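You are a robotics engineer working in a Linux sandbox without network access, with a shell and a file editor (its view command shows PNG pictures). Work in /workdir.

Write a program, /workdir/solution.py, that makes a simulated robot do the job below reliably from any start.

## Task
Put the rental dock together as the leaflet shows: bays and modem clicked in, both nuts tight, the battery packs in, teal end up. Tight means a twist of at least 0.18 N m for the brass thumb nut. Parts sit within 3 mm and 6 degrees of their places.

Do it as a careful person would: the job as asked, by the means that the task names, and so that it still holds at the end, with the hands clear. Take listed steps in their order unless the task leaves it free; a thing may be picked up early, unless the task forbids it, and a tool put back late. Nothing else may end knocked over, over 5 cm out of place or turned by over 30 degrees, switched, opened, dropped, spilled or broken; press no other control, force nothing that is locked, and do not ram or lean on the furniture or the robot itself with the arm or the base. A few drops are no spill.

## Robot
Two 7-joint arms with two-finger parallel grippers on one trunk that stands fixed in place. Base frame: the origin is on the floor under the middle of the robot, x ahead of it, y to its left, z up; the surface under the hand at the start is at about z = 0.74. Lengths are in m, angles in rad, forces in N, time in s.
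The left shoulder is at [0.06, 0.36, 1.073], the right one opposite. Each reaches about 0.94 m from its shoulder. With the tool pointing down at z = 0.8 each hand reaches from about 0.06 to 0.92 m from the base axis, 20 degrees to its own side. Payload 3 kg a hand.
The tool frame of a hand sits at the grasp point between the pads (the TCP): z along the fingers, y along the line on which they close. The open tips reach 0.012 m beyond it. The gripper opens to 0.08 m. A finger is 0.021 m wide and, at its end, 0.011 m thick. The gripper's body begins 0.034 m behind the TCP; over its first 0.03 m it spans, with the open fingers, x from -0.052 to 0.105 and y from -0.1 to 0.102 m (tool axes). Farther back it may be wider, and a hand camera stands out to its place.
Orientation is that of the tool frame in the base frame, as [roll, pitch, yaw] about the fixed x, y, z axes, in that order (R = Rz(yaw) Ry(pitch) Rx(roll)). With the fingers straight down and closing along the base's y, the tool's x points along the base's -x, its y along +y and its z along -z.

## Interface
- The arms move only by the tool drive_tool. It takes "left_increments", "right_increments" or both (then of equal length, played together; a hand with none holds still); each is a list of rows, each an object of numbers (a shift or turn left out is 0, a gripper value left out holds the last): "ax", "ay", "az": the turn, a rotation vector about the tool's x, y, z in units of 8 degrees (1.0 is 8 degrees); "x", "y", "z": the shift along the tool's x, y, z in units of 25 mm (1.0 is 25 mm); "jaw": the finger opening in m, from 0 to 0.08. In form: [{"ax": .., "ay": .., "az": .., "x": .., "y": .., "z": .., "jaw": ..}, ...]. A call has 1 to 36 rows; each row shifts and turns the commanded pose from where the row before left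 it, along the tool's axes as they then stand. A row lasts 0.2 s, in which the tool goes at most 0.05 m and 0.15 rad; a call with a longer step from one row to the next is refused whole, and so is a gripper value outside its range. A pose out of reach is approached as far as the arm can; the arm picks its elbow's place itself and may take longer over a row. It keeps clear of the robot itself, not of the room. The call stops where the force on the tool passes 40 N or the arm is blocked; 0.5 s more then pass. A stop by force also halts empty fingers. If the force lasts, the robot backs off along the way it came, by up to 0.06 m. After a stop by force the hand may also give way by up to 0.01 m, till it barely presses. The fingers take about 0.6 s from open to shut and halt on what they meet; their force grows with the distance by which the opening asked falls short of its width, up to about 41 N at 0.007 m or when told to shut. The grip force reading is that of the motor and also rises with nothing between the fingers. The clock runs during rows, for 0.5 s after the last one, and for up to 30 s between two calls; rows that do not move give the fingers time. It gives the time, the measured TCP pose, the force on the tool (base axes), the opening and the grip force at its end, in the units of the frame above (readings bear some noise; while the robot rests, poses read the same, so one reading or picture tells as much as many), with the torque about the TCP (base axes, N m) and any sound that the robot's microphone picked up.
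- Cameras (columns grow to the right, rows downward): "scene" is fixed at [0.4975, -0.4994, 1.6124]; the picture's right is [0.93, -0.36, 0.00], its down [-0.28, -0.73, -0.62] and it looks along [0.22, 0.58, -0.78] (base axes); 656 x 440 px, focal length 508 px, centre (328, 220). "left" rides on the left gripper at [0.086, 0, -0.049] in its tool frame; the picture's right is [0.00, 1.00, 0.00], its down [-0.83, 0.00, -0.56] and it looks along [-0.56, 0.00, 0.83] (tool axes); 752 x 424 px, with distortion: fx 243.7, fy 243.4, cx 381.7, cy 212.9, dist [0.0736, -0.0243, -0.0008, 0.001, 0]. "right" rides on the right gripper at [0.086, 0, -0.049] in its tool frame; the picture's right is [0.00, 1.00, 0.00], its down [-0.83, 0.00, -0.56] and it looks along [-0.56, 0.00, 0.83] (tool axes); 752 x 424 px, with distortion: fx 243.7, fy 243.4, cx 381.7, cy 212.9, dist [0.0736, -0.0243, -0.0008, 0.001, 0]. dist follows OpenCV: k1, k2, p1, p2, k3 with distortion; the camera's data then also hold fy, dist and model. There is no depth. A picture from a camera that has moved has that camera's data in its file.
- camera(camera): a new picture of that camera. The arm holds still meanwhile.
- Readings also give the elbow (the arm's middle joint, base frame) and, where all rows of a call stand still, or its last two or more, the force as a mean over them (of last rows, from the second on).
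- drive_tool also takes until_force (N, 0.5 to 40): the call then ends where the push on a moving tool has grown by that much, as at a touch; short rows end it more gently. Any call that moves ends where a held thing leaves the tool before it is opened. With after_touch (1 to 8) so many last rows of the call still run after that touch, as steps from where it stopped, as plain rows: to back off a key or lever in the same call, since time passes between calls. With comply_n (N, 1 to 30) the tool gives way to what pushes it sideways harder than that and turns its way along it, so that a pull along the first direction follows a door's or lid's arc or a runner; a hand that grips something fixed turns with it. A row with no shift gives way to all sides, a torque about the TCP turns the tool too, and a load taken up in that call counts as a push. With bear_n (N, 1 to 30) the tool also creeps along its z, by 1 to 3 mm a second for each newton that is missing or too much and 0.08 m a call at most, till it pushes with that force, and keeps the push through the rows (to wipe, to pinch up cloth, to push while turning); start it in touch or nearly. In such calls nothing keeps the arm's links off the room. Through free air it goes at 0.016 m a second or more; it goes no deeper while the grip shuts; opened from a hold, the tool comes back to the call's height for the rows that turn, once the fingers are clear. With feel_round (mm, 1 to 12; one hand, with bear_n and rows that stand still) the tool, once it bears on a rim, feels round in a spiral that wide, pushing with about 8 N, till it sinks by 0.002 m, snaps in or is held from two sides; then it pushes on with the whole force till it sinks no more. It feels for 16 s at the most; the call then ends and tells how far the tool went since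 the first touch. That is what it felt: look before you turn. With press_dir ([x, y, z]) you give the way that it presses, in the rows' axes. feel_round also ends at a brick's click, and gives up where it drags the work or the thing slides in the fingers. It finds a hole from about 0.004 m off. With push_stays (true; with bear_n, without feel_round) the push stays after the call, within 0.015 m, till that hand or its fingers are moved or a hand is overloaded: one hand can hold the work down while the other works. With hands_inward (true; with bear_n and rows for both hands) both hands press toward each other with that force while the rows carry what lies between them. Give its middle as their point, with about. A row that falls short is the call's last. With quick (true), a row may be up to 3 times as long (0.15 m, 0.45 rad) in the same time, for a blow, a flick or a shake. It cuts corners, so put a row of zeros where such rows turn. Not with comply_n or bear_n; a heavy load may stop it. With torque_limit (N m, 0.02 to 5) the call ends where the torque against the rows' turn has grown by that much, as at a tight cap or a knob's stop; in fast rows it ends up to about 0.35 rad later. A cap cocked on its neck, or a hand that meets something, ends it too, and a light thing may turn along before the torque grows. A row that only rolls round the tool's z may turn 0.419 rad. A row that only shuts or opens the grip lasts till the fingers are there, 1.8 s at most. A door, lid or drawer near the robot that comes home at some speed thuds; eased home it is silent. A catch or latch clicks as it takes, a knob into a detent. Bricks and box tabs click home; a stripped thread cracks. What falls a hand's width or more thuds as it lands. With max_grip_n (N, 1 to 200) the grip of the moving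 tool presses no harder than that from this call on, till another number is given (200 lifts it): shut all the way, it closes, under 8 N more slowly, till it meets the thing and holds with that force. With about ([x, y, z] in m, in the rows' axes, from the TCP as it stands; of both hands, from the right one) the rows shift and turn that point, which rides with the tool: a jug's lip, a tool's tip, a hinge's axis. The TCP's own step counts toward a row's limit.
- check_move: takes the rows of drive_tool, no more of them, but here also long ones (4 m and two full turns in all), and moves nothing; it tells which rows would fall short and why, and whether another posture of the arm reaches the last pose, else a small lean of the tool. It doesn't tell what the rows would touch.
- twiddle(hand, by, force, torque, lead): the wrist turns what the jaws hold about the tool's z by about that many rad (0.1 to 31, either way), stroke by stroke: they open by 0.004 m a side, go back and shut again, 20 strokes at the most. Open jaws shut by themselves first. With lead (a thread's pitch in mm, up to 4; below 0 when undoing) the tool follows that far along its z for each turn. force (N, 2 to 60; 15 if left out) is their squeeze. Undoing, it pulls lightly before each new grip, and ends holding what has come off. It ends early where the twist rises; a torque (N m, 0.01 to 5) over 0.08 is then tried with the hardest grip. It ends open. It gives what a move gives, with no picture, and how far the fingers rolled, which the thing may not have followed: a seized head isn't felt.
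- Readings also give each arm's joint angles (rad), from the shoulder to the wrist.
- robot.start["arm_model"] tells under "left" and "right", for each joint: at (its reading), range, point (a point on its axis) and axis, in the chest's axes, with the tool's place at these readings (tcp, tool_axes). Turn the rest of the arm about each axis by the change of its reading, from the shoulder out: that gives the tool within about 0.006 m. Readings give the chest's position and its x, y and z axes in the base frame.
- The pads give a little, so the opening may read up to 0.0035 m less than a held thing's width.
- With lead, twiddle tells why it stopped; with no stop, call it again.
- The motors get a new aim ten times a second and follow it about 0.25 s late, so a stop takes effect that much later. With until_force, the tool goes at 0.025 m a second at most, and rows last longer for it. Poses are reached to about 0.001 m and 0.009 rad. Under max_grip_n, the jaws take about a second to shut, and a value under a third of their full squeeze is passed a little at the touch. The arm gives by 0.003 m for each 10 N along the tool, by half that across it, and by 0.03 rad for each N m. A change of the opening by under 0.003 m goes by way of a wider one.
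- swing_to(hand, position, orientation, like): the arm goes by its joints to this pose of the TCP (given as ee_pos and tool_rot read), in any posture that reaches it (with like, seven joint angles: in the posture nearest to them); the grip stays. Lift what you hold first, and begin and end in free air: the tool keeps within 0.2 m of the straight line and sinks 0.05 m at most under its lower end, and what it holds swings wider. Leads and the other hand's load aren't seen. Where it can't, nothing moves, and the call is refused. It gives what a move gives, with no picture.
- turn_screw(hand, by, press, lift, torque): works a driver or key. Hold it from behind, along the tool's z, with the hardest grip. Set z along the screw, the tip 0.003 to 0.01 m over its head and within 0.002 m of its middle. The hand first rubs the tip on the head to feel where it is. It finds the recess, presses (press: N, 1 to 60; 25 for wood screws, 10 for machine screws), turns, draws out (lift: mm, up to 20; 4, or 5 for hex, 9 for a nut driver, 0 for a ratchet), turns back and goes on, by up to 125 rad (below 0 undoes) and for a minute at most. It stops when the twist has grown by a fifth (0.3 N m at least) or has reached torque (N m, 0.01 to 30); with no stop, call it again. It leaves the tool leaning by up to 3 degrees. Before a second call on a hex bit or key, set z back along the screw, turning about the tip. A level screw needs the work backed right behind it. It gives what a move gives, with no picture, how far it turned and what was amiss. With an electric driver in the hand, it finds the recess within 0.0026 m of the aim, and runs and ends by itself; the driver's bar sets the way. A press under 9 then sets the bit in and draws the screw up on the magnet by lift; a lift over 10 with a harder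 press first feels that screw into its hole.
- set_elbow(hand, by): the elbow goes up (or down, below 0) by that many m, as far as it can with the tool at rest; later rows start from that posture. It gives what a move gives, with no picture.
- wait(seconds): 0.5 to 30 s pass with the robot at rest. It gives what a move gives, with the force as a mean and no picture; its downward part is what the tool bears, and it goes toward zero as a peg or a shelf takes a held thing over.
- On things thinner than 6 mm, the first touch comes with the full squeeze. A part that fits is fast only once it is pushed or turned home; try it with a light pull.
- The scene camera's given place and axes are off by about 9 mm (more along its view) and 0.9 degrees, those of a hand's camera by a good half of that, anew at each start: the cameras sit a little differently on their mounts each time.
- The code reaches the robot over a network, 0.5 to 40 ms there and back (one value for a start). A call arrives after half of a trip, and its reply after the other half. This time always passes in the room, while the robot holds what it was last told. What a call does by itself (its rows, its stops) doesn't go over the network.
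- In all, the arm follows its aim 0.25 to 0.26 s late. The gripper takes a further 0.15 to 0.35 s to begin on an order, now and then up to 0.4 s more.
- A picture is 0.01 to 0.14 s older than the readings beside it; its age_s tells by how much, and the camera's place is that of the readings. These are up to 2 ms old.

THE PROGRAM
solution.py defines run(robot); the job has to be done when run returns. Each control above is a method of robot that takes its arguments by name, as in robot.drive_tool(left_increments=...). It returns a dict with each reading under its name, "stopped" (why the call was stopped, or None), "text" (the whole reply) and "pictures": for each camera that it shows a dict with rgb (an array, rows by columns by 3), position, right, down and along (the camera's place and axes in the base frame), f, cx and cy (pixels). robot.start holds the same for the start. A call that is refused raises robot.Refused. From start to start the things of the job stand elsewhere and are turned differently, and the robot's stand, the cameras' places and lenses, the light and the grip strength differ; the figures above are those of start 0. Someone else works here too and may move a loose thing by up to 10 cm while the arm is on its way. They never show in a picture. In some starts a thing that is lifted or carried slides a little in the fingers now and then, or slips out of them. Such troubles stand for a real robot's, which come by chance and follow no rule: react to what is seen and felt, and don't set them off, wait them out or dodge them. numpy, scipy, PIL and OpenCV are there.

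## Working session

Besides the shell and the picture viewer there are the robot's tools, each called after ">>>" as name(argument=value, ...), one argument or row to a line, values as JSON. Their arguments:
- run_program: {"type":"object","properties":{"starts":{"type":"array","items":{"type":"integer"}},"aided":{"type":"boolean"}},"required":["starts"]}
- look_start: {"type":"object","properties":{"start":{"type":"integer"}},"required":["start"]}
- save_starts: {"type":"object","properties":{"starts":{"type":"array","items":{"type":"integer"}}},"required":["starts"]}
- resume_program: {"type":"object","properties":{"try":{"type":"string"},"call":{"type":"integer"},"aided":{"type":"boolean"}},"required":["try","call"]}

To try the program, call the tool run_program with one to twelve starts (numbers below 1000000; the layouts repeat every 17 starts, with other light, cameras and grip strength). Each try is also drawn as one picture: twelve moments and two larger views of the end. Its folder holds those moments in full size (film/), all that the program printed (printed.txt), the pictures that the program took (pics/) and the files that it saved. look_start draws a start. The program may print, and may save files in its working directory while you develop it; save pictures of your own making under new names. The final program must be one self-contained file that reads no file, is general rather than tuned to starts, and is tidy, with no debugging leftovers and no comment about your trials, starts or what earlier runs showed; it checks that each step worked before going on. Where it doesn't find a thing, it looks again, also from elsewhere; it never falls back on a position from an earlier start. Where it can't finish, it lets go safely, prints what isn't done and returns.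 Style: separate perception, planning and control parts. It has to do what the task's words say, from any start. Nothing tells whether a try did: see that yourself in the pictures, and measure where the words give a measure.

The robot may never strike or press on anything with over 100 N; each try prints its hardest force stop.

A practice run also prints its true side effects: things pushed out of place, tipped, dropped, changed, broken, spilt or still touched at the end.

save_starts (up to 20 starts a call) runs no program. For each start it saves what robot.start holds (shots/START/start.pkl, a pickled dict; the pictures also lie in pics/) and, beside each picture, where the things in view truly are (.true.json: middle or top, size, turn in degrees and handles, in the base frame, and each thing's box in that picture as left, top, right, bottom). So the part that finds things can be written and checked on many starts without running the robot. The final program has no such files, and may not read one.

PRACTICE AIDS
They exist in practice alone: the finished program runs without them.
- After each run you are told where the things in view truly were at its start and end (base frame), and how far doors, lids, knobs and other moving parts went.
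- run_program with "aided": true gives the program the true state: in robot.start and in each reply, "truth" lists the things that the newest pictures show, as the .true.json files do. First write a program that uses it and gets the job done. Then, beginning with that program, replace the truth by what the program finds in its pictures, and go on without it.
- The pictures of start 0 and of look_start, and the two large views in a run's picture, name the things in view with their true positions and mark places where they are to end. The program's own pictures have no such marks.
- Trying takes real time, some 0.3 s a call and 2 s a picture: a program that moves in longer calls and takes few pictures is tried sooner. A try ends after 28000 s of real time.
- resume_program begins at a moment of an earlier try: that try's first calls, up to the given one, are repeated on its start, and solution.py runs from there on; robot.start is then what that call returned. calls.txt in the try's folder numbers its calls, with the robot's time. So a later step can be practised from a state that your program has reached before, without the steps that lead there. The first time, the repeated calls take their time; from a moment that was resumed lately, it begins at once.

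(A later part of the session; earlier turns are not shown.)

>>> run_program(
  starts=[34,36,38,39,40,42,43,45,46,47,48,49],
  aided=true,
)

```text
start 34: the program ran to its end; ended at 1246 s after 766 calls; force stops 0; side effects: none; picture: runs/026_start34/film.png
truly, at the start (base frame, m): dock cover middle [0.82, 0.06, 0.771], turned -90.0 degrees; rent sign middle [0.815, -0.2, 0.803], turned -90.0 degrees; slim battery pack middle [0.625, -0.12, 0.808], turned -90.0 degrees; slim battery pack middle [0.625, -0.175, 0.808], turned -90.0 degrees; slim battery pack middle [0.625, -0.23, 0.808], turned -90.0 degrees; charging bay middle [0.607, 0.225, 0.773], turned -66.0 degrees; charging bay middle [0.794, 0.343, 0.773], turned -175.0 degrees; charging bay middle [0.594, 0.43, 0.773], turned 150.0 degrees; modem plug middle [0.556, -0.028, 0.763], turned 30.0 degrees; brass thumb nut middle [0.88, 0.21, 0.756], turned -152.0 degrees; brass thumb nut middle [0.752, 0.389, 0.756], turned 79.0 degrees; rental dock case middle [0.65, 0.06, 0.783], turned -90.0 degrees; rental dock board middle [0.735, 0.06, 0.758], turned -90.0 degrees
truly, at the end (base frame, m): dock cover middle [0.652, 0.059, 0.807], turned -90.0 degrees; rent sign middle [0.698, 0.059, 0.855], turned -90.0 degrees; slim battery pack middle [0.638, 0.103, 0.828], turned -90.0 degrees; slim battery pack middle [0.637, 0.058, 0.828], turned -90.0 degrees; slim battery pack middle [0.637, 0.013, 0.828], turned -90.0 degrees; charging bay middle [0.637, 0.104, 0.785], turned -90.0 degrees; charging bay middle [0.637, 0.014, 0.785], turned -91.0 degrees; charging bay middle [0.637, 0.059, 0.785], turned 90.0 degrees; brass thumb nut middle [0.636, -0.036, 0.808], turned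 94.0 degrees; brass thumb nut middle [0.637, 0.154, 0.808], turned -58.0 degrees
bay 3: the bay slipped out of the fingers
nut 1: the nut slipped out of the fingers
nut 1: something has changed round the nut
nut 1: the nut slipped out of the fingers
The dock is put together.

start 36: the program ran to its end; ended at 557 s after 436 calls; force stops 0; side effects: none; picture: runs/026_start36/film.png
truly, at the start (base frame, m): dock cover middle [0.884, -0.18, 0.77], turned 101.0 degrees; rent sign middle [0.865, -0.35, 0.803], turned -90.0 degrees; slim battery pack middle [0.675, -0.27, 0.808], turned -90.0 degrees; slim battery pack middle [0.675, -0.325, 0.808], turned -90.0 degrees; slim battery pack middle [0.675, -0.38, 0.808], turned -90.0 degrees; charging bay middle [0.651, 0.261, 0.773], turned -172.0 degrees; charging bay middle [0.765, 0.274, 0.773], turned -152.0 degrees; charging bay middle [0.897, 0.122, 0.773], turned 13.0 degrees; modem plug middle [0.594, 0.04, 0.763], turned 161.0 degrees; brass thumb nut middle [0.772, 0.058, 0.756], turned 165.0 degrees; brass thumb nut middle [0.705, 0.313, 0.752], turned -5.0 degrees; rental dock case middle [0.7, -0.09, 0.783], turned -90.0 degrees; rental dock board middle [0.785, -0.09, 0.758], turned -90.0 degrees
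truly, at the end (base frame, m): dock cover middle [0.884, -0.18, 0.77], turned 101.0 degrees; rent sign middle [0.865, -0.35, 0.803], turned -90.0 degrees; slim battery pack middle [0.675, -0.27, 0.808], turned -90.0 degrees; slim battery pack middle [0.675, -0.325, 0.808], turned -90.0 degrees; slim battery pack middle [0.675, -0.38, 0.808], turned -90.0 degrees; charging bay middle [0.686, -0.045, 0.786], turned -90.0 degrees; charging bay middle [0.685, -0.09, 0.785], turned 90.0 degrees; charging bay middle [0.896, 0.118, 0.773], turned 13.0 degrees; modem plug middle [0.594, 0.04, 0.763], turned 161.0 degrees; brass thumb nut middle [0.705, 0.313, 0.752], turned -5.0 degrees
bay 1: the bay slipped out of the fingers
bay 3: the fingers did not close well on the bay
bay 3: the fingers did not close well on the bay
bay 3: the fingers did not close well on the bay
bay 3: the fingers did not close well on the bay
bay 3: the fingers did not close well on the bay
bay 3: the fingers did not close well on the bay
bay 3: the fingers did not close well on the bay
bay 3: the fingers did not close well on the bay
Stopped: the bay 3 could not be fitted
Not done: bay 3, modem, cover, nut 1, nut 2, sign, pack 1, pack 2, pack 3

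start 38: the program ran to its end; ended at 1142 s after 673 calls; force stops 0; side effects: none; picture: runs/026_start38/film.png
truly, at the start (base frame, m): dock cover middle [0.849, 0.022, 0.769], turned -102.0 degrees; rent sign middle [0.815, -0.35, 0.803], turned -90.0 degrees; slim battery pack middle [0.625, -0.27, 0.808], turned -90.0 degrees; slim battery pack middle [0.625, -0.325, 0.808], turned -90.0 degrees; slim battery pack middle [0.625, -0.38, 0.808], turned -90.0 degrees; charging bay middle [0.8, 0.205, 0.773], turned 141.0 degrees; charging bay middle [0.703, 0.276, 0.773], turned 38.0 degrees; charging bay middle [0.556, 0.14, 0.773], turned -46.0 degrees; modem plug middle [0.638, 0.258, 0.763], turned 6.0 degrees; brass thumb nut middle [0.632, 0.111, 0.756], turned -159.0 degrees; brass thumb nut middle [0.539, 0.068, 0.756], turned -51.0 degrees; rental dock case middle [0.65, -0.09, 0.783], turned -90.0 degrees; rental dock board middle [0.735, -0.09, 0.758], turned -90.0 degrees
truly, at the end (base frame, m): dock cover middle [0.65, -0.089, 0.807], turned -94.0 degrees; rent sign middle [0.698, -0.093, 0.855], turned -93.0 degrees; slim battery pack middle [0.635, -0.086, 0.828], turned -94.0 degrees; slim battery pack middle [0.632, -0.132, 0.828], turned -93.0 degrees; slim battery pack middle [0.638, -0.043, 0.828], turned 86.0 degrees; charging bay middle [0.634, -0.087, 0.785], turned -94.0 degrees; charging bay middle [0.631, -0.132, 0.785], turned -94.0 degrees; charging bay middle [0.637, -0.042, 0.785], turned -94.0 degrees; brass thumb nut middle [0.628, -0.182, 0.808], turned 174.0 degrees; brass thumb nut middle [0.641, 0.008, 0.808], turned -108.0 degrees
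The dock is put together.

start 39: the program ran to its end; ended at 1265 s after 729 calls; force stops 0; side effects: none; picture: runs/026_start39/film.png
truly, at the start (base frame, m): dock cover middle [0.87, -0.04, 0.771], turned -90.0 degrees; rent sign middle [0.865, -0.3, 0.803], turned -90.0 degrees; slim battery pack middle [0.675, -0.22, 0.808], turned -90.0 degrees; slim battery pack middle [0.675, -0.275, 0.808], turned -90.0 degrees; slim battery pack middle [0.675, -0.33, 0.808], turned -90.0 degrees; charging bay middle [0.904, 0.171, 0.773], turned -118.0 degrees; charging bay middle [0.635, 0.328, 0.773], turned 129.0 degrees; charging bay middle [0.615, 0.165, 0.773], turned 19.0 degrees; modem plug middle [0.713, 0.124, 0.763], turned -56.0 degrees; brass thumb nut middle [0.824, 0.316, 0.756], turned -53.0 degrees; brass thumb nut middle [0.751, 0.294, 0.756], turned -41.0 degrees; rental dock case middle [0.7, -0.04, 0.783], turned -90.0 degrees; rental dock board middle [0.785, -0.04, 0.758], turned -90.0 degrees
truly, at the end (base frame, m): dock cover middle [0.697, -0.037, 0.807], turned -92.0 degrees; rent sign middle [0.747, -0.038, 0.855], turned -92.0 degrees; slim battery pack middle [0.683, 0.009, 0.828], turned -92.0 degrees; slim battery pack middle [0.681, -0.037, 0.828], turned -92.0 degrees; slim battery pack middle [0.68, -0.083, 0.828], turned -92.0 degrees; charging bay middle [0.68, -0.082, 0.785], turned -92.0 degrees; charging bay middle [0.682, -0.037, 0.785], turned 87.0 degrees; charging bay middle [0.683, 0.008, 0.785], turned 88.0 degrees; brass thumb nut middle [0.678, -0.132, 0.808], turned 157.0 degrees; brass thumb nut middle [0.685, 0.058, 0.808], turned -171.0 degrees
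bay 2: the bay slipped out of the fingers
cover: the cover slipped out of the fingers
The dock is put together.

start 40: the program ran to its end; ended at 1597 s after 908 calls; force stops 0; side effects: none; picture: runs/026_start40/film.png
truly, at the start (base frame, m): dock cover middle [0.836, -0.021, 0.771], turned 112.0 degrees; rent sign middle [0.815, -0.3, 0.803], turned -90.0 degrees; slim battery pack middle [0.625, -0.22, 0.808], turned -90.0 degrees; slim battery pack middle [0.625, -0.275, 0.808], turned -90.0 degrees; slim battery pack middle [0.625, -0.33, 0.808], turned -90.0 degrees; charging bay middle [0.552, 0.299, 0.773], turned -104.0 degrees; charging bay middle [0.798, 0.242, 0.773], turned 110.0 degrees; charging bay middle [0.646, 0.127, 0.773], turned -126.0 degrees; modem plug middle [0.582, 0.217, 0.763], turned 84.0 degrees; brass thumb nut middle [0.853, 0.157, 0.756], turned 165.0 degrees; brass thumb nut middle [0.655, 0.296, 0.756], turned -129.0 degrees; rental dock case middle [0.65, -0.04, 0.783], turned -90.0 degrees; rental dock board middle [0.735, -0.04, 0.758], turned -90.0 degrees
truly, at the end (base frame, m): dock cover middle [0.648, -0.041, 0.807], turned -91.0 degrees; rent sign middle [0.696, -0.041, 0.855], turned -90.0 degrees; slim battery pack middle [0.635, 0.004, 0.828], turned -91.0 degrees; slim battery pack middle [0.729, -0.201, 0.755], turned -179.0 degrees; slim battery pack middle [0.634, -0.041, 0.828], turned -91.0 degrees; charging bay middle [0.633, -0.086, 0.785], turned 89.0 degrees; charging bay middle [0.634, -0.041, 0.785], turned 89.0 degrees; charging bay middle [0.635, 0.004, 0.785], turned 89.0 degrees; brass thumb nut middle [0.632, -0.136, 0.808], turned 78.0 degrees; brass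 thumb nut middle [0.635, 0.054, 0.808], turned 177.0 degrees
pack 2: the pack 2 does not go in
pack 2: something has changed round the pack
pack 3: something has changed round the pack
pack 3: no hand can get at a pack
pack 3: no hand can get at a pack
pack 3: no hand can get at a pack
pack 3: no hand can get at a pack
pack 3: no hand can get at a pack
pack 3: no hand can get at a pack
pack 3: no hand can get at a pack
Stopped: the pack 3 could not be fitted
Not done: pack 3

start 42: the program ran to its end; ended at 505 s after 362 calls; force stops 0; side effects: dock modem is still touched; picture: runs/026_start42/film.png
truly, at the start (base frame, m): dock cover middle [0.846, -0.153, 0.771], turned -104.0 degrees; rent sign middle [0.815, -0.4, 0.803], turned -90.0 degrees; slim battery pack middle [0.625, -0.32, 0.808], turned -90.0 degrees; slim battery pack middle [0.625, -0.375, 0.808], turned -90.0 degrees; slim battery pack middle [0.625, -0.43, 0.808], turned -90.0 degrees; charging bay middle [0.658, 0.229, 0.773], turned -157.0 degrees; charging bay middle [0.558, 0.087, 0.773], turned 100.0 degrees; charging bay middle [0.623, 0.155, 0.773], turned -93.0 degrees; modem plug middle [0.532, -0.066, 0.763], turned 157.0 degrees; brass thumb nut middle [0.583, 0.208, 0.756], turned 131.0 degrees; brass thumb nut middle [0.55, 0.146, 0.756], turned 157.0 degrees; rental dock case middle [0.65, -0.14, 0.783], turned -90.0 degrees
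truly, at the end (base frame, m): dock cover middle [0.846, -0.153, 0.771], turned -104.0 degrees; rent sign middle [0.815, -0.4, 0.803], turned -90.0 degrees; slim battery pack middle [0.625, -0.32, 0.808], turned -90.0 degrees; slim battery pack middle [0.625, -0.375, 0.808], turned -90.0 degrees; slim battery pack middle [0.625, -0.43, 0.808], turned -90.0 degrees; charging bay middle [0.634, -0.185, 0.785], turned 90.0 degrees; charging bay middle [0.634, -0.14, 0.785], turned -90.0 degrees; charging bay middle [0.634, -0.095, 0.785], turned 90.0 degrees; modem plug middle [0.591, 0.06, 0.804], turned 112.0 degrees; brass thumb nut middle [0.583, 0.208, 0.756], turned 131.0 degrees; brass thumb nut middle [0.55, 0.146, 0.756], turned 157.0 degrees; rental dock case middle [0.649, -0.14, 0.783], turned -90.0 degrees; rental dock board middle [0.735, -0.14, 0.758], turned -90.0 degrees
modem: the fingers did not close well on the modem
modem: the fingers did not close well on the modem
modem: the fingers did not close well on the modem
modem: the fingers did not close well on the modem
modem: the fingers did not close well on the modem
modem: the modem is not seen where it should be in the hand
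modem: the modem is not seen where it should be in the hand
modem: the modem is not seen where it should be in the hand
Stopped: the modem could not be fitted
Stopped: the modem is not seen where it should be in the hand
Not done: modem, cover, nut 1, nut 2, sign, pack 1, pack 2, pack 3

start 43: the program ran to its end; ended at 979 s after 631 calls; force stops 0; side effects: none; picture: runs/026_start43/film.png
truly, at the start (base frame, m): dock cover middle [0.82, -0.04, 0.771], turned -90.0 degrees; rent sign middle [0.815, -0.3, 0.803], turned -90.0 degrees; slim battery pack middle [0.625, -0.22, 0.808], turned -90.0 degrees; slim battery pack middle [0.625, -0.275, 0.808], turned -90.0 degrees; slim battery pack middle [0.625, -0.33, 0.808], turned -90.0 degrees; charging bay middle [0.527, 0.191, 0.773], turned 5.0 degrees; charging bay middle [0.542, -0.052, 0.773], turned 150.0 degrees; charging bay middle [0.859, 0.206, 0.773], turned 88.0 degrees; modem plug middle [0.576, 0.303, 0.763], turned 96.0 degrees; brass thumb nut middle [0.692, 0.266, 0.756], turned -166.0 degrees; brass thumb nut middle [0.755, 0.15, 0.756], turned 8.0 degrees; rental dock case middle [0.65, -0.04, 0.783], turned -90.0 degrees; rental dock board middle [0.735, -0.04, 0.758], turned -90.0 degrees
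truly, at the end (base frame, m): dock cover middle [0.648, -0.037, 0.807], turned -90.0 degrees; rent sign middle [0.815, -0.3, 0.803], turned -90.0 degrees; slim battery pack middle [0.625, -0.22, 0.808], turned -90.0 degrees; slim battery pack middle [0.625, -0.275, 0.808], turned -90.0 degrees; slim battery pack middle [0.625, -0.33, 0.808], turned -90.0 degrees; charging bay middle [0.633, -0.08, 0.785], turned -90.0 degrees; charging bay middle [0.633, 0.01, 0.785], turned 89.0 degrees; charging bay middle [0.633, -0.035, 0.785], turned 90.0 degrees; brass thumb nut middle [0.678, 0.166, 0.756], turned 177.0 degrees; brass thumb nut middle [0.634, 0.06, 0.808], turned 103.0 degrees
bay 3: something has changed round the bay
modem: the modem slipped out of the fingers
nut 2: the nut slipped out of the fingers
nut 2: the hand touched something on its way to the nut
nut 2: the hand touched something on its way to the nut
nut 2: the hand touched something on its way to the nut
nut 2: the hand touched something on its way to the nut
nut 2: the hand touched something on its way to the nut
nut 2: the hand touched something on its way to the nut
nut 2: the hand touched something on its way to the nut
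Stopped: the nut 2 could not be fitted
Not done: nut 2, sign, pack 1, pack 2, pack 3

start 45: the program ran to its end; ended at 2645 s after 1526 calls; force stops 0; side effects: none; picture: runs/026_start45/film.png
truly, at the start (base frame, m): dock cover middle [0.833, 0.007, 0.771], turned 81.0 degrees; rent sign middle [0.815, -0.3, 0.803], turned -90.0 degrees; slim battery pack middle [0.625, -0.22, 0.808], turned -90.0 degrees; slim battery pack middle [0.625, -0.275, 0.808], turned -90.0 degrees; slim battery pack middle [0.625, -0.33, 0.808], turned -90.0 degrees; charging bay middle [0.806, 0.227, 0.773], turned -170.0 degrees; charging bay middle [0.737, 0.278, 0.773], turned -65.0 degrees; charging bay middle [0.664, 0.202, 0.773], turned 106.0 degrees; modem plug middle [0.542, 0.226, 0.763], turned -100.0 degrees; brass thumb nut middle [0.53, 0.168, 0.756], turned 170.0 degrees; brass thumb nut middle [0.684, 0.351, 0.751], turned 15.0 degrees; rental dock case middle [0.65, -0.04, 0.783], turned -90.0 degrees; rental dock board middle [0.735, -0.04, 0.758], turned -90.0 degrees
truly, at the end (base frame, m): dock cover middle [0.651, -0.041, 0.807], turned -91.0 degrees; rent sign middle [0.698, -0.041, 0.855], turned -91.0 degrees; slim battery pack middle [0.625, -0.22, 0.808], turned -90.0 degrees; slim battery pack middle [0.625, -0.275, 0.808], turned -90.0 degrees; slim battery pack middle [0.636, 0.005, 0.828], turned 89.0 degrees; charging bay middle [0.636, -0.04, 0.785], turned -91.0 degrees; charging bay middle [0.635, -0.085, 0.785], turned 89.0 degrees; charging bay middle [0.636, 0.005, 0.785], turned 90.0 degrees; brass thumb nut middle [0.637, 0.055, 0.808], turned 73.0 degrees; brass thumb nut middle [0.635, -0.135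, 0.808], turned -73.0 degrees
nut 2: the hand touched something on its way to the nut
pack 1: something has changed round the pack
pack 1: something has changed round the pack
pack 1: something has changed round the pack
pack 1: something has changed round the pack
pack 1: something has changed round the pack
pack 2: something has changed round the pack
pack 2: no hand can get at a pack
pack 2: no hand can get at a pack
pack 2: something has changed round the pack
pack 2: no hand can get at a pack
pack 2: something has changed round the pack
pack 2: no hand can get at a pack
pack 2: no hand can get at a pack
Stopped: the pack 2 could not be fitted
Not done: pack 2, pack 3

start 46: the program ran to its end; ended at 1128 s after 629 calls; force stops 0; side effects: none; picture: runs/026_start46/film.png
truly, at the start (base frame, m): dock cover middle [0.876, -0.026, 0.771], turned 71.0 degrees; rent sign middle [0.865, -0.3, 0.803], turned -90.0 degrees; slim battery pack middle [0.675, -0.22, 0.808], turned -90.0 degrees; slim battery pack middle [0.675, -0.275, 0.808], turned -90.0 degrees; slim battery pack middle [0.675, -0.33, 0.808], turned -90.0 degrees; charging bay middle [0.669, 0.319, 0.773], turned 36.0 degrees; charging bay middle [0.587, 0.069, 0.773], turned -168.0 degrees; charging bay middle [0.833, 0.262, 0.773], turned -178.0 degrees; modem plug middle [0.587, -0.048, 0.763], turned 39.0 degrees; brass thumb nut middle [0.678, 0.219, 0.756], turned 69.0 degrees; brass thumb nut middle [0.585, 0.165, 0.756], turned -33.0 degrees; rental dock case middle [0.7, -0.04, 0.783], turned -90.0 degrees
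truly, at the end (base frame, m): dock cover middle [0.696, -0.044, 0.807], turned -90.0 degrees; rent sign middle [0.747, -0.044, 0.855], turned -90.0 degrees; slim battery pack middle [0.682, 0.001, 0.828], turned -88.0 degrees; slim battery pack middle [0.681, -0.043, 0.828], turned 90.0 degrees; slim battery pack middle [0.683, -0.091, 0.828], turned -90.0 degrees; charging bay middle [0.682, -0.044, 0.785], turned 90.0 degrees; charging bay middle [0.682, 0.001, 0.785], turned -89.0 degrees; charging bay middle [0.682, -0.09, 0.786], turned 90.0 degrees; brass thumb nut middle [0.682, -0.139, 0.808], turned -103.0 degrees; brass thumb nut middle [0.681, 0.051, 0.808], turned 27.0 degrees
The dock is put together.

start 47: the program ran to its end; ended at 1100 s after 623 calls; force stops 0; side effects: none; picture: runs/026_start47/film.png
truly, at the start (base frame, m): dock cover middle [0.82, -0.04, 0.771], turned -90.0 degrees; rent sign middle [0.815, -0.3, 0.803], turned -90.0 degrees; slim battery pack middle [0.625, -0.22, 0.808], turned -90.0 degrees; slim battery pack middle [0.625, -0.275, 0.808], turned -90.0 degrees; slim battery pack middle [0.625, -0.33, 0.808], turned -90.0 degrees; charging bay middle [0.757, 0.317, 0.773], turned 42.0 degrees; charging bay middle [0.528, 0.246, 0.773], turned 9.0 degrees; charging bay middle [0.601, 0.292, 0.773], turned 144.0 degrees; modem plug middle [0.535, -0.004, 0.763], turned -83.0 degrees; brass thumb nut middle [0.634, 0.122, 0.756], turned -73.0 degrees; brass thumb nut middle [0.721, 0.223, 0.756], turned 134.0 degrees; rental dock case middle [0.65, -0.04, 0.783], turned -90.0 degrees; rental dock board middle [0.735, -0.04, 0.758], turned -90.0 degrees
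truly, at the end (base frame, m): dock cover middle [0.649, -0.034, 0.807], turned -91.0 degrees; rent sign middle [0.697, -0.033, 0.855], turned -90.0 degrees; slim battery pack middle [0.635, 0.011, 0.828], turned -90.0 degrees; slim battery pack middle [0.635, -0.035, 0.828], turned -91.0 degrees; slim battery pack middle [0.634, -0.077, 0.828], turned -91.0 degrees; charging bay middle [0.634, -0.078, 0.785], turned 90.0 degrees; charging bay middle [0.635, 0.012, 0.785], turned 90.0 degrees; charging bay middle [0.635, -0.033, 0.785], turned 89.0 degrees; brass thumb nut middle [0.635, 0.062, 0.808], turned -50.0 degrees; brass thumb nut middle [0.634, -0.128, 0.808], turned 142.0 degrees
The dock is put together.

start 48: the program ran to its end; ended at 1177 s after 653 calls; force stops 0; side effects: none; picture: runs/026_start48/film.png
truly, at the start (base frame, m): dock cover middle [0.861, -0.029, 0.771], turned -85.0 degrees; rent sign middle [0.815, -0.3, 0.803], turned -90.0 degrees; slim battery pack middle [0.625, -0.22, 0.808], turned -90.0 degrees; slim battery pack middle [0.625, -0.275, 0.808], turned -90.0 degrees; slim battery pack middle [0.625, -0.33, 0.808], turned -90.0 degrees; charging bay middle [0.537, 0.14, 0.773], turned -174.0 degrees; charging bay middle [0.644, 0.19, 0.773], turned -132.0 degrees; charging bay middle [0.696, 0.303, 0.773], turned 135.0 degrees; modem plug middle [0.756, 0.237, 0.763], turned -90.0 degrees; brass thumb nut middle [0.533, 0.209, 0.756], turned 147.0 degrees; brass thumb nut middle [0.851, 0.234, 0.756], turned 54.0 degrees; rental dock case middle [0.65, -0.04, 0.783], turned -90.0 degrees; rental dock board middle [0.735, -0.04, 0.758], turned -90.0 degrees
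truly, at the end (base frame, m): dock cover middle [0.652, -0.037, 0.807], turned -91.0 degrees; rent sign middle [0.698, -0.037, 0.855], turned -91.0 degrees; slim battery pack middle [0.637, 0.008, 0.828], turned -91.0 degrees; slim battery pack middle [0.637, -0.037, 0.828], turned -91.0 degrees; slim battery pack middle [0.637, -0.082, 0.828], turned -91.0 degrees; charging bay middle [0.638, 0.009, 0.785], turned 89.0 degrees; charging bay middle [0.637, -0.036, 0.785], turned 89.0 degrees; charging bay middle [0.637, -0.081, 0.785], turned 89.0 degrees; brass thumb nut middle [0.638, 0.059, 0.808], turned 162.0 degrees; brass thumb nut middle [0.636, -0.131, 0.808], turned -60.0 degrees
cover: the cover slipped out of the fingers
The dock is put together.

start 49: the program ran to its end; ended at 483 s after 371 calls; force stops 0; side effects: none; picture: runs/026_start49/film.png
truly, at the start (base frame, m): dock cover middle [0.847, -0.076, 0.771], turned 109.0 degrees; rent sign middle [0.815, -0.35, 0.803], turned -90.0 degrees; slim battery pack middle [0.625, -0.27, 0.808], turned -90.0 degrees; slim battery pack middle [0.625, -0.325, 0.808], turned -90.0 degrees; slim battery pack middle [0.625, -0.38, 0.808], turned -90.0 degrees; charging bay middle [0.772, 0.26, 0.773], turned -67.0 degrees; charging bay middle [0.676, 0.274, 0.773], turned -31.0 degrees; charging bay middle [0.772, 0.174, 0.773], turned -150.0 degrees; modem plug middle [0.577, 0.054, 0.763], turned 140.0 degrees; brass thumb nut middle [0.855, 0.101, 0.756], turned -83.0 degrees; brass thumb nut middle [0.534, 0.205, 0.756], turned -111.0 degrees; rental dock case middle [0.65, -0.09, 0.783], turned -90.0 degrees; rental dock board middle [0.735, -0.09, 0.758], turned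 -90.0 degrees
truly, at the end (base frame, m): dock cover middle [0.847, -0.076, 0.771], turned 109.0 degrees; rent sign middle [0.815, -0.35, 0.803], turned -90.0 degrees; slim battery pack middle [0.625, -0.27, 0.808], turned -90.0 degrees; slim battery pack middle [0.625, -0.325, 0.808], turned -90.0 degrees; slim battery pack middle [0.625, -0.38, 0.808], turned -90.0 degrees; charging bay middle [0.755, 0.313, 0.754], turned 90.0 degrees; charging bay middle [0.635, -0.045, 0.785], turned 90.0 degrees; charging bay middle [0.745, 0.155, 0.76], turned 22.0 degrees; modem plug middle [0.577, 0.054, 0.763], turned 140.0 degrees; brass thumb nut middle [0.855, 0.101, 0.756], turned -83.0 degrees; brass thumb nut middle [0.534, 0.205, 0.756], turned -111.0 degrees
bay 1: the bay slipped out of the fingers
bay 2: the bay slipped out of the fingers
bay 2: something has changed round the bay
bay 2: no hand can get at a bay
bay 2: no hand can get at a bay
bay 2: no hand can get at a bay
bay 2: no hand can get at a bay
bay 2: no hand can get at a bay
bay 2: no hand can get at a bay
Stopped: the bay 2 could not be fitted
Not done: bay 2, bay 3, modem, cover, nut 1, nut 2, sign, pack 1, pack 2, pack 3
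```

```bash
cd /workdir; for s in 34 36 39 43 48 49; do echo "## $s"; grep -B3 -A12 "slipped" runs/026_start$s/dev.txt | grep -E "slipped|held|stock|^ *[0-9]+ +[0-9]+ +(bay|nut|cover|modem) \(|took" | sed 's/  */ /g' | cut -c1-130; done
```

```text
## 34
 172 233 took 0.0224 29.7
 175 236 follow#21 bay held ok 0.66/210 d (0.3 0.1 0.2) (-0.0 0.0 0.1) err(0.7 -0.9 0.1) y0 tilt0.4/0
 176 236 drive l (0.7666 0.2854 0.8794) F (-0.9 -2.0 1.3) T0.02 w 0.0 row 8: the held thing left the tool
 176 239 TROUBLE in insert the bay slipped out of the fingers
 191 256 stock#23 3 views 6s missing []
 191 256 bay (0.800 0.346 0.773) 0.78 err(0.8 -0.5 0.3) y-0 tilt0.0/0
 206 278 took 0.0224 29.8
 210 281 follow#26 bay held ok 0.69/211 d (0.2 0.1 0.4) (0.0 0.1 0.1) err(0.6 -0.5 -0.0) y-1 tilt0.1/0
 342 457 took 0.0236 30.0
 346 461 follow#57 nut held ok 0.89/82 d (0.2 -0.2 -0.3) (0.0 -0.0 0.0) err(-0.1 -0.6 0.4) y0 tilt0.3/0
 347 461 drive l (0.7324 0.3478 0.8401) F (-0.7 -1.3 0.4) T0.00 w 0.0 row 10: the held thing left the tool
 347 463 TROUBLE in insert the nut slipped out of the fingers
 363 483 stock#59 3 views 1s missing []
 363 483 nut (0.752 0.386 0.756) 0.75 err(0.6 -0.2 0.4) y0 tilt0.0/0
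 402 533 took 0.0249 30.4
 403 535 TROUBLE in pick the nut slipped out of the fingers
 418 554 stock#67 3 views 1s missing []
 418 554 nut (0.673 0.413 0.756) 0.63 err(0.9 -1.0 0.4) y0 tilt0.0/0
 432 574 took 0.0232 30.3
 435 577 follow#70 nut held ok 0.92/79 d (0.1 -0.0 -0.2) (0.0 0.0 -0.0) err(0.8 -0.8 0.5) y0 tilt0.1/0
## 36
 106 145 took 0.0227 21.4
 107 145 drive l (0.6522 0.2599 0.8380) F (0.1 0.0 -0.2) T-0.03 w 0.0001 row 5: the held thing left the tool
 107 146 TROUBLE in pick the bay slipped out of the fingers
 122 165 stock#6 3 views 5s missing []
 122 165 bay (0.651 0.262 0.773) 0.73 err(0.2 -0.2 0.4) y-0 tilt0.0/0
## 39
 143 196 took 0.0223 34.8
 144 196 drive l (0.6354 0.3284 0.8389) F (-0.8 0.5 -1.0) T-0.01 w 0.0 row 5: the held thing left the tool
 144 198 TROUBLE in pick the bay slipped out of the fingers
 159 214 stock#13 3 views 4s missing []
 159 214 bay (0.638 0.328 0.773) 0.77 err(0.4 -0.3 0.5) y-0 tilt0.0/0
 171 232 took 0.0223 35.5
 174 235 follow#16 bay held ok 0.71/211 d (0.1 -0.4 0.2) (-0.0 0.1 0.1) err(-0.1 -0.2 0.0) y-0 tilt0.1/1
 282 379 took 0.0187 35.2
 286 383 follow#43 cover held ok 0.74/227 d (-0.3 -0.3 -0.3) (-0.2 -0.1 -0.0) err(0.5 0.1 -0.2) y-0 tilt0.3/0
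 287 385 TROUBLE in set_down the cover slipped out of the fingers
 303 408 stock#45 3 views 3s missing []
 303 408 cover (0.861 -0.041 0.771) 0.90 err(1.2 -0.6 0.5) y-0 tilt0.0/0
 318 431 took 0.0187 35.3
 321 434 follow#48 cover held ok 0.68/293 d (-0.1 -0.4 -0.4) (-0.1 -0.1 -0.1) err(0.3 -0.6 -0.1) y0 tilt0.3/0
## 43
 230 320 took 0.029 32.7
 233 323 follow#35 modem held ok 0.78/74 d (0.0 0.0 0.3) (0.0 -0.0 0.0) err(-1.3 -0.2 0.4) y0 tilt0.3/0
 234 323 drive l (0.6355 0.1623 0.8480) F (0.4 0.5 -0.5) T0.02 w 0.0 row 17: the held thing left the tool
 234 327 TROUBLE in insert the modem slipped out of the fingers
 249 345 stock#37 3 views 2s missing []
 249 345 modem (0.611 0.218 0.764) 0.93 err(-1.0 0.2 0.6) y2 tilt0.0/0
 262 367 took 0.0292 32.8
 265 370 follow#40 modem held ok 0.71/77 d (-0.1 0.1 -0.5) (0.0 -0.0 -0.0) err(0.2 0.1 -0.2) y-1 tilt0.1/0
 426 713 took 0.0234 33.4
 430 716 follow#70 nut held ok 0.83/82 d (-0.2 -0.2 0.1) (0.0 0.0 0.0) err(-0.2 0.2 0.6) y0 tilt0.1/0
 431 716 drive l (0.6532 0.0075 0.8475) F (-2.4 -3.5 -0.1) T-0.03 w 0.0 row 13: the held thing left the tool
 431 720 TROUBLE in insert the nut slipped out of the fingers
 446 738 stock#72 3 views 0s missing []
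 446 738 nut (0.677 0.167 0.756) 0.92 err(-1.2 0.8 0.2) y0 tilt0.0/0
## 48
 252 352 took 0.0188 37.9
 256 356 follow#39 cover held ok 0.80/217 d (-0.2 0.3 -0.2) (0.1 0.0 -0.1) err(-0.3 0.0 0.2) y0 tilt0.1/0
 257 356 drive r (0.8090 -0.0615 0.8062) F (0.3 -0.2 -0.3) T-0.04 w 0.0 row 10: the held thing left the tool
 257 359 TROUBLE in set_down the cover slipped out of the fingers
 272 381 stock#41 3 views 4s missing []
 272 381 cover (0.811 -0.038 0.771) 0.88 err(-0.9 1.0 0.1) y0 tilt0.0/0
 285 402 took 0.0711 38.2
 288 405 follow#44 cover held ok 0.86/230 d (-0.2 -0.4 -0.8) (0.0 -0.1 0.5) err(-1.3 0.0 -0.6) y-1 tilt0.2/0
## 49
 101 142 took 0.0227 19.4
 102 143 TROUBLE in pick the bay slipped out of the fingers
 117 159 stock#4 3 views 5s missing []
 117 159 bay (0.518 0.136 0.790) 0.60 err(-157.9 -137.8 16.8) y38 tilt9.9/0
 132 185 took 0.0227 19.9
 136 189 follow#7 bay held ok 0.71/199 d (0.5 -0.1 0.1) (-0.1 -0.1 0.1) err(1.0 0.6 0.5) y-0 tilt0.1/0
 170 237 took 0.0227 20.1
 171 239 TROUBLE in pick the bay slipped out of the fingers
 188 259 stock#18 3 views 7s missing []
 188 259 bay (0.745 0.156 0.760) 0.88 err(0.3 0.5 -0.4) y13 tilt90.0/90
 188 259 bay (0.518 0.073 0.792) 0.85 err(-116.7 118.4 6.6) y-90 tilt6.8/1
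```

```bash
cd /workdir && python dev/brief.py 026_start49 80 230 | cut -c1-150 | grep -v "drive . until"; python dev/brief.py 026_start36 175 260 | cut -c1-150
```

```text
86 91 calib True err(0.5 0.2 -0.2) y0 tilt0.0/0 (0.79 0.76)
86 91 stock#0 15 views 290s missing []
86 91 case (0.651 -0.090 0.783) 0.74 err(0.5 0.2 -0.2) y0 tilt0.0/0
86 91 cover (0.847 -0.076 0.771) 0.80 err(0.4 0.4 -0.1) y-0 tilt0.0/0
86 91 bay (0.772 0.174 0.773) 0.82 err(0.4 0.4 -0.1) y0 tilt0.0/0
86 91 bay (0.772 0.260 0.773) 0.84 err(0.3 0.3 -0.1) y0 tilt0.0/0
86 91 bay (0.676 0.274 0.773) 0.80 err(0.4 0.4 -0.1) y-0 tilt0.0/0
86 91 nut (0.855 0.101 0.756) 0.88 err(0.4 0.3 0.0) y0 tilt0.0/0
86 91 modem (0.577 0.054 0.763) 0.83 err(0.3 0.1 0.4) y-1 tilt0.0/0
86 91 nut (0.534 0.205 0.756) 0.86 err(0.3 0.5 0.0) y0 tilt0.0/0
86 91 == bay 1 state 0 real 428
88 124 plan left direct from (0.772 0.260 0.773) w23 o31 lean 0.0/0.0 yaw 0.4/0.0 cost 0.00 35s
93 131 follow#1 bay ok 0.86/275 d (-0.0 -0.1 -0.0) (-0.0 -0.0 0.1) err(0.3 0.2 -0.1) y0 tilt0.0/0
97 136 follow#2 bay ok 0.84/521 d (0.0 -0.0 0.0) (-0.0 -0.0 0.1) err(0.4 0.2 -0.1) y0 tilt0.0/0
101 142 took 0.0227 19.4
102 143 TROUBLE in pick the bay slipped out of the fingers
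104 146 hunt [0.77212795 0.26147857 0.81254381]
117 159 follow#3 case ok 0.78/526 d (-0.0 -0.9 0.0) (-0.0 -0.0 -0.0) err(0.5 -0.7 -0.2) y-0 tilt0.0/0
117 159 stock#4 3 views 5s missing []
117 159 case (0.650 -0.091 0.783) 0.78 err(0.5 -0.7 -0.2) y-0 tilt0.0/0
117 159 bay (0.518 0.136 0.790) 0.60 err(-157.9 -137.8 16.8) y38 tilt9.9/0
117 159 == bay 1 state 1 real 576
118 159 plan left direct from (0.676 0.274 0.773) w23 o31 lean 0.0/0.0 yaw 1.0/-3.1 cost 0.00 12s
122 173 follow#5 bay ok 0.85/272 d (-0.0 -0.3 0.0) (-0.0 -0.0 -0.2) err(0.4 0.1 -0.1) y-0 tilt0.0/0
127 179 follow#6 bay ok 0.85/520 d (0.1 0.0 0.0) (-0.0 -0.0 0.1) err(0.4 0.1 -0.1) y-0 tilt0.0/0
132 185 took 0.0227 19.9
136 189 follow#7 bay held ok 0.71/199 d (0.5 -0.1 0.1) (-0.1 -0.1 0.1) err(1.0 0.6 0.5) y-0 tilt0.1/0
141 200 follow#8 bay held ok 0.76/205 d (0.5 0.1 -0.3) (0.0 -0.0 0.0) err(-0.2 0.2 -0.5) y-0 tilt0.4/0
141 200 follow#9 case ok 0.76/771 d (-0.2 1.0 0.0) (0.0 0.0 0.1) err(0.3 0.3 -0.2) y0 tilt0.0/0
145 204 follow#10 bay held ok 0.76/196 d (0.2 0.1 0.7) (0.0 -0.0 0.0) err(0.2 0.9 0.7) y-0 tilt0.2/0
145 204 follow#11 case ok 0.66/706 d (-0.2 0.4 0.0) (0.0 0.0 0.0) err(0.1 0.7 -0.2) y0 tilt0.0/0
156 219 follow#12 case ok 0.77/981 d (0.4 -0.2 0.0) (-0.0 -0.0 -0.0) err(0.5 0.5 -0.2) y0 tilt0.0/0
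156 219 follow#13 bay held ok 0.94/224 d (0.1 0.0 1.3) (0.2 -0.6 -0.1) err(0.8 0.6 0.3) y-0 tilt0.8/1
156 219 inspect (0.7 0.4)
156 219 == bay 2 state 2 real 690
157 219 plan left direct from (0.772 0.174 0.773) w23 o31 lean 0.0/0.0 yaw -1.0/0.0 cost 0.00 1s
161 226 follow#14 bay ok 0.91/274 d (0.1 -0.3 -0.0) (-0.0 -0.0 -0.1) err(0.5 0.1 -0.1) y0 tilt0.0/0
165 231 follow#15 bay ok 0.87/530 d (0.0 -0.0 0.0) (-0.0 0.0 0.0) err(0.6 0.0 -0.1) y0 tilt0.0/0
170 237 took 0.0227 20.1
171 239 TROUBLE in pick the bay slipped out of the fingers
173 242 hunt [0.77305277 0.17273511 0.8143437 ]
188 259 follow#16 case ok 0.83/1144 d (0.1 -0.6 -0.0) (-0.0 -0.0 -0.1) err(0.6 -0.1 -0.2) y-0 tilt0.0/0
188 259 follow#17 bay LOST 0.05/172 d (0.0 0.0 0.0) (0.0 0.0 0.0) err(-116.9 181.2 4.8) y-83 tilt9.9/1
188 259 stock#18 3 views 7s missing []
188 259 case (0.651 -0.090 0.783) 0.82 err(0.6 -0.1 -0.2) y-0 tilt0.0/0
188 259 bay (0.745 0.156 0.760) 0.88 err(0.3 0.5 -0.4) y13 tilt90.0/90
188 259 bay (0.518 0.073 0.792) 0.85 err(-116.7 118.4 6.6) y-90 tilt6.8/1
188 259 == bay 2 state 3 real 740
189 259 plan left direct from (0.518 0.073 0.792) w23 o31 lean 0.1/0.0 yaw -1.6/-0.0 cost 0.00 4s
194 272 follow#19 bay LOST 0.02/297 d (0.0 0.0 0.0) (0.0 0.0 0.0) err(-116.7 118.4 6.6) y-90 tilt6.8/1
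194 272 TROUBLE in pick something has changed round the bay
196 274 hunt [0.52127766 0.07338265 0.76674452]
209 290 follow#20 case ok 0.77/2256 d (0.1 0.4 0.0) (-0.0 -0.0 -0.1) err(0.6 0.3 -0.2) y-0 tilt0.0/0
209 290 stock#21 3 views 4s missing []
209 290 case (0.651 -0.090 0.783) 0.74 err(0.6 0.3 -0.2) y-0 tilt0.0/0
209 290 bay (0.671 0.324 0.773) 0.61 err(-84.4 11.4 18.9) y1 tilt180.0/104
209 290 == bay 2 state 4 real 771
209 290 TROUBLE in choose no hand can get at a bay
209 290 hunt None
175 230 drive l until=4 (0.7641 0.2736 0.7978) F (0.6 1.1 0.4) T0.05 w 0.0314
177 234 took 0.0223 21.8
180 237 follow#19 bay held ok 0.65/217 d (-0.2 0.1 0.3) (-0.2 0.0 -0.1) err(-0.1 -0.9 0.7) y0 tilt0.3/0
183 244 follow#20 bay held ok 0.68/199 d (1.0 -0.8 -0.6) (-0.6 -0.0 -0.1) err(0.4 -0.6 -0.4) y-0 tilt0.7/0
183 244 follow#21 case ok 0.75/937 d (-0.5 0.3 -0.0) (0.0 -0.0 0.1) err(0.3 -0.5 0.2) y0 tilt0.1/0
189 249 follow#22 bay held ok 0.65/194 d (0.1 0.2 0.2) (0.0 0.0 0.1) err(-0.1 -0.6 0.0) y-0 tilt0.1/1
189 249 follow#23 case ok 0.79/856 d (-0.1 0.1 -0.0) (-0.0 0.0 -0.0) err(0.2 -0.4 0.2) y0 tilt0.1/0
194 253 drive l until=4 (0.6852 -0.0905 0.8175) F (0.3 -1.0 0.4) T-0.01 w 0.0223 row 10: touch
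195 256 drive l until=25 (0.6853 -0.0904 0.8100) F (-1.9 1.3 11.3) T0.03 w 0.0223 heard: snap
200 265 follow#24 case ok 0.79/1128 d (0.2 0.0 -0.0) (0.0 -0.0 0.0) err(0.4 -0.4 0.2) y0 tilt0.1/0
200 265 follow#25 bay held ok 0.92/225 d (-0.1 -0.1 0.2) (0.3 -0.3 0.3) err(0.7 -0.7 0.4) y0 tilt0.3/1
200 265 inspect (0.4 0.1)
200 265 == bay 3 state 3 real 709
201 265 plan left direct from (0.898 0.121 0.773) w70 o80 lean 0.4/0.4 yaw -0.2/-1.6 cost 1.65 1s
205 273 follow#26 bay ok 0.76/331 d (-0.1 -0.2 0.0) (-0.0 0.0 0.1) err(0.5 -0.8 0.4) y1 tilt0.0/0
209 278 follow#27 bay ok 0.74/585 d (0.1 0.0 0.0) (-0.0 0.0 -0.0) err(0.6 -0.8 0.4) y1 tilt0.0/0
213 281 drive l until=4 (0.8953 0.1220 0.8017) F (0.1 0.4 0.4) T0.02 w 0.0799
215 286 TROUBLE in take the fingers did not close well on the bay
217 289 hunt [0.89759703 0.12123471 0.77336104]
230 302 follow#28 case ok 0.78/1803 d (0.2 -0.3 -0.0) (-0.0 0.0 -0.0) err(0.7 -0.6 0.2) y0 tilt0.1/0
230 302 follow#29 nut ok 0.41/268 d (2.8 -3.8 0.0) (1.1 1.9 0.0) err(0.2 -0.9 1.1) y0 tilt94.0/90
230 302 stock#30 3 views 1s missing []
230 302 case (0.701 -0.091 0.783) 0.80 err(0.7 -0.6 0.2) y0 tilt0.1/0
230 302 == bay 3 state 4 real 749
231 302 plan left direct from (0.898 0.121 0.773) w70 o80 lean 0.4/0.4 yaw -0.2/-1.6 cost 1.65 2s
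235 310 follow#31 bay ok 0.75/330 d (-0.2 -0.2 -0.0) (-0.0 0.0 0.1) err(0.4 -1.0 0.4) y-0 tilt0.0/0
241 317 follow#32 bay ok 0.74/585 d (0.0 0.2 0.0) (-0.0 -0.0 -0.0) err(0.4 -0.8 0.4) y-0 tilt0.0/0
244 318 drive l until=4 (0.8926 0.1209 0.7992) F (0.4 -0.2 -0.5) T-0.03 w 0.0801
246 324 TROUBLE in take the fingers did not close well on the bay
248 327 hunt [0.89741155 0.12116944 0.77336105]
```

```bash
cd /workdir && python dev/brief.py 026_start42 175 215 | cut -c1-150 | grep -v "follow#.* case ok"; grep -n "took" runs/026_start42/dev.txt | tail -2;  echo; python dev/brief.py 026_start43 444 475 | cut -c1-150| grep -v "follow#.* case ok"; sed -n '213,216p' runs/026_start36/calls.txt | cut -c1-300
```

```text
175 248 follow#21 bay held ok 0.71/218 d (-0.5 -0.3 0.1) (-0.0 0.1 -0.0) err(-0.9 0.1 -0.1) y-0 tilt0.1/1
178 254 follow#22 bay held ok 0.79/214 d (-0.1 -0.8 0.4) (-0.1 0.1 -0.1) err(0.4 0.4 0.7) y0 tilt0.1/1
181 257 follow#24 bay held ok 0.78/203 d (-0.2 0.0 -0.0) (-0.0 0.1 0.0) err(0.0 0.1 0.7) y0 tilt0.1/1
184 259 drive l until=4 (0.6333 -0.1847 0.8183) F (0.2 -0.3 0.1) T-0.01 w 0.0225 row 10: touch
185 262 drive l until=25 (0.6334 -0.1848 0.8103) F (-3.2 3.4 10.5) T-0.01 w 0.0225 heard: snap
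190 271 follow#27 bay held ok 0.98/230 d (-0.1 0.0 0.3) (-0.1 0.1 0.3) err(-0.0 0.0 0.8) y0 tilt0.3/0
190 271 inspect (0.5 0.6)
190 271 == modem state 3 real 743
192 279 plan right direct from (0.531 -0.066 0.764) w30 o49 lean 0.4/0.4 yaw 0.8/3.1 cost 1.15 7s
196 285 follow#28 modem ok 0.86/118 d (-0.2 -0.5 -0.0) (-0.0 -0.0 0.2) err(-1.2 -0.8 0.7) y-0 tilt0.0/0
200 290 follow#29 modem ok 0.90/237 d (-0.1 -0.1 -0.0) (-0.0 -0.0 -0.2) err(-1.3 -0.8 0.7) y-0 tilt0.0/0
205 293 drive r until=4 (0.5280 -0.0711 0.7824) F (1.0 1.0 0.8) T-0.01 w 0.0499
207 298 TROUBLE in take the fingers did not close well on the modem
209 302 hunt [ 0.53071689 -0.06682228 0.76370509]
51: 172   245    took 0.0225 33.4
117: 350   487    took 0.0314 33.1

446 738 stock#72 3 views 0s missing []
446 738 case (0.647 -0.035 0.783) 0.74 err(-0.9 0.1 -0.0) y-0 tilt0.0/0
446 738 nut (0.677 0.167 0.756) 0.92 err(-1.2 0.8 0.2) y0 tilt0.0/0
446 738 == nut 2 state 9 real 1588
447 738 plan left direct from (0.677 0.167 0.756) w26 o34 lean 0.0/0.0 yaw -2.2/-1.8 cost 0.00 2s
451 744 follow#73 nut ok 0.96/122 d (0.1 -0.3 -0.0) (-0.0 -0.0 -0.0) err(-1.1 0.5 0.2) y0 tilt0.0/0
455 750 follow#74 nut ok 0.96/235 d (-0.0 -0.1 0.0) (0.0 -0.0 0.0) err(-1.1 0.4 0.2) y0 tilt0.0/0
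460 753 drive l until=4 (0.6782 0.1662 0.7680) F (0.0 0.0 0.4) T-0.01 w 0.0342 row 9: touch
460 755 TROUBLE in pick the hand touched something on its way to the nut
462 759 hunt [0.67686088 0.16641158 0.75622262]
213 283.0 s drive_tool
214 284.6 s drive_tool
215 285.6 s wait
216 286.5 s drive_tool
```

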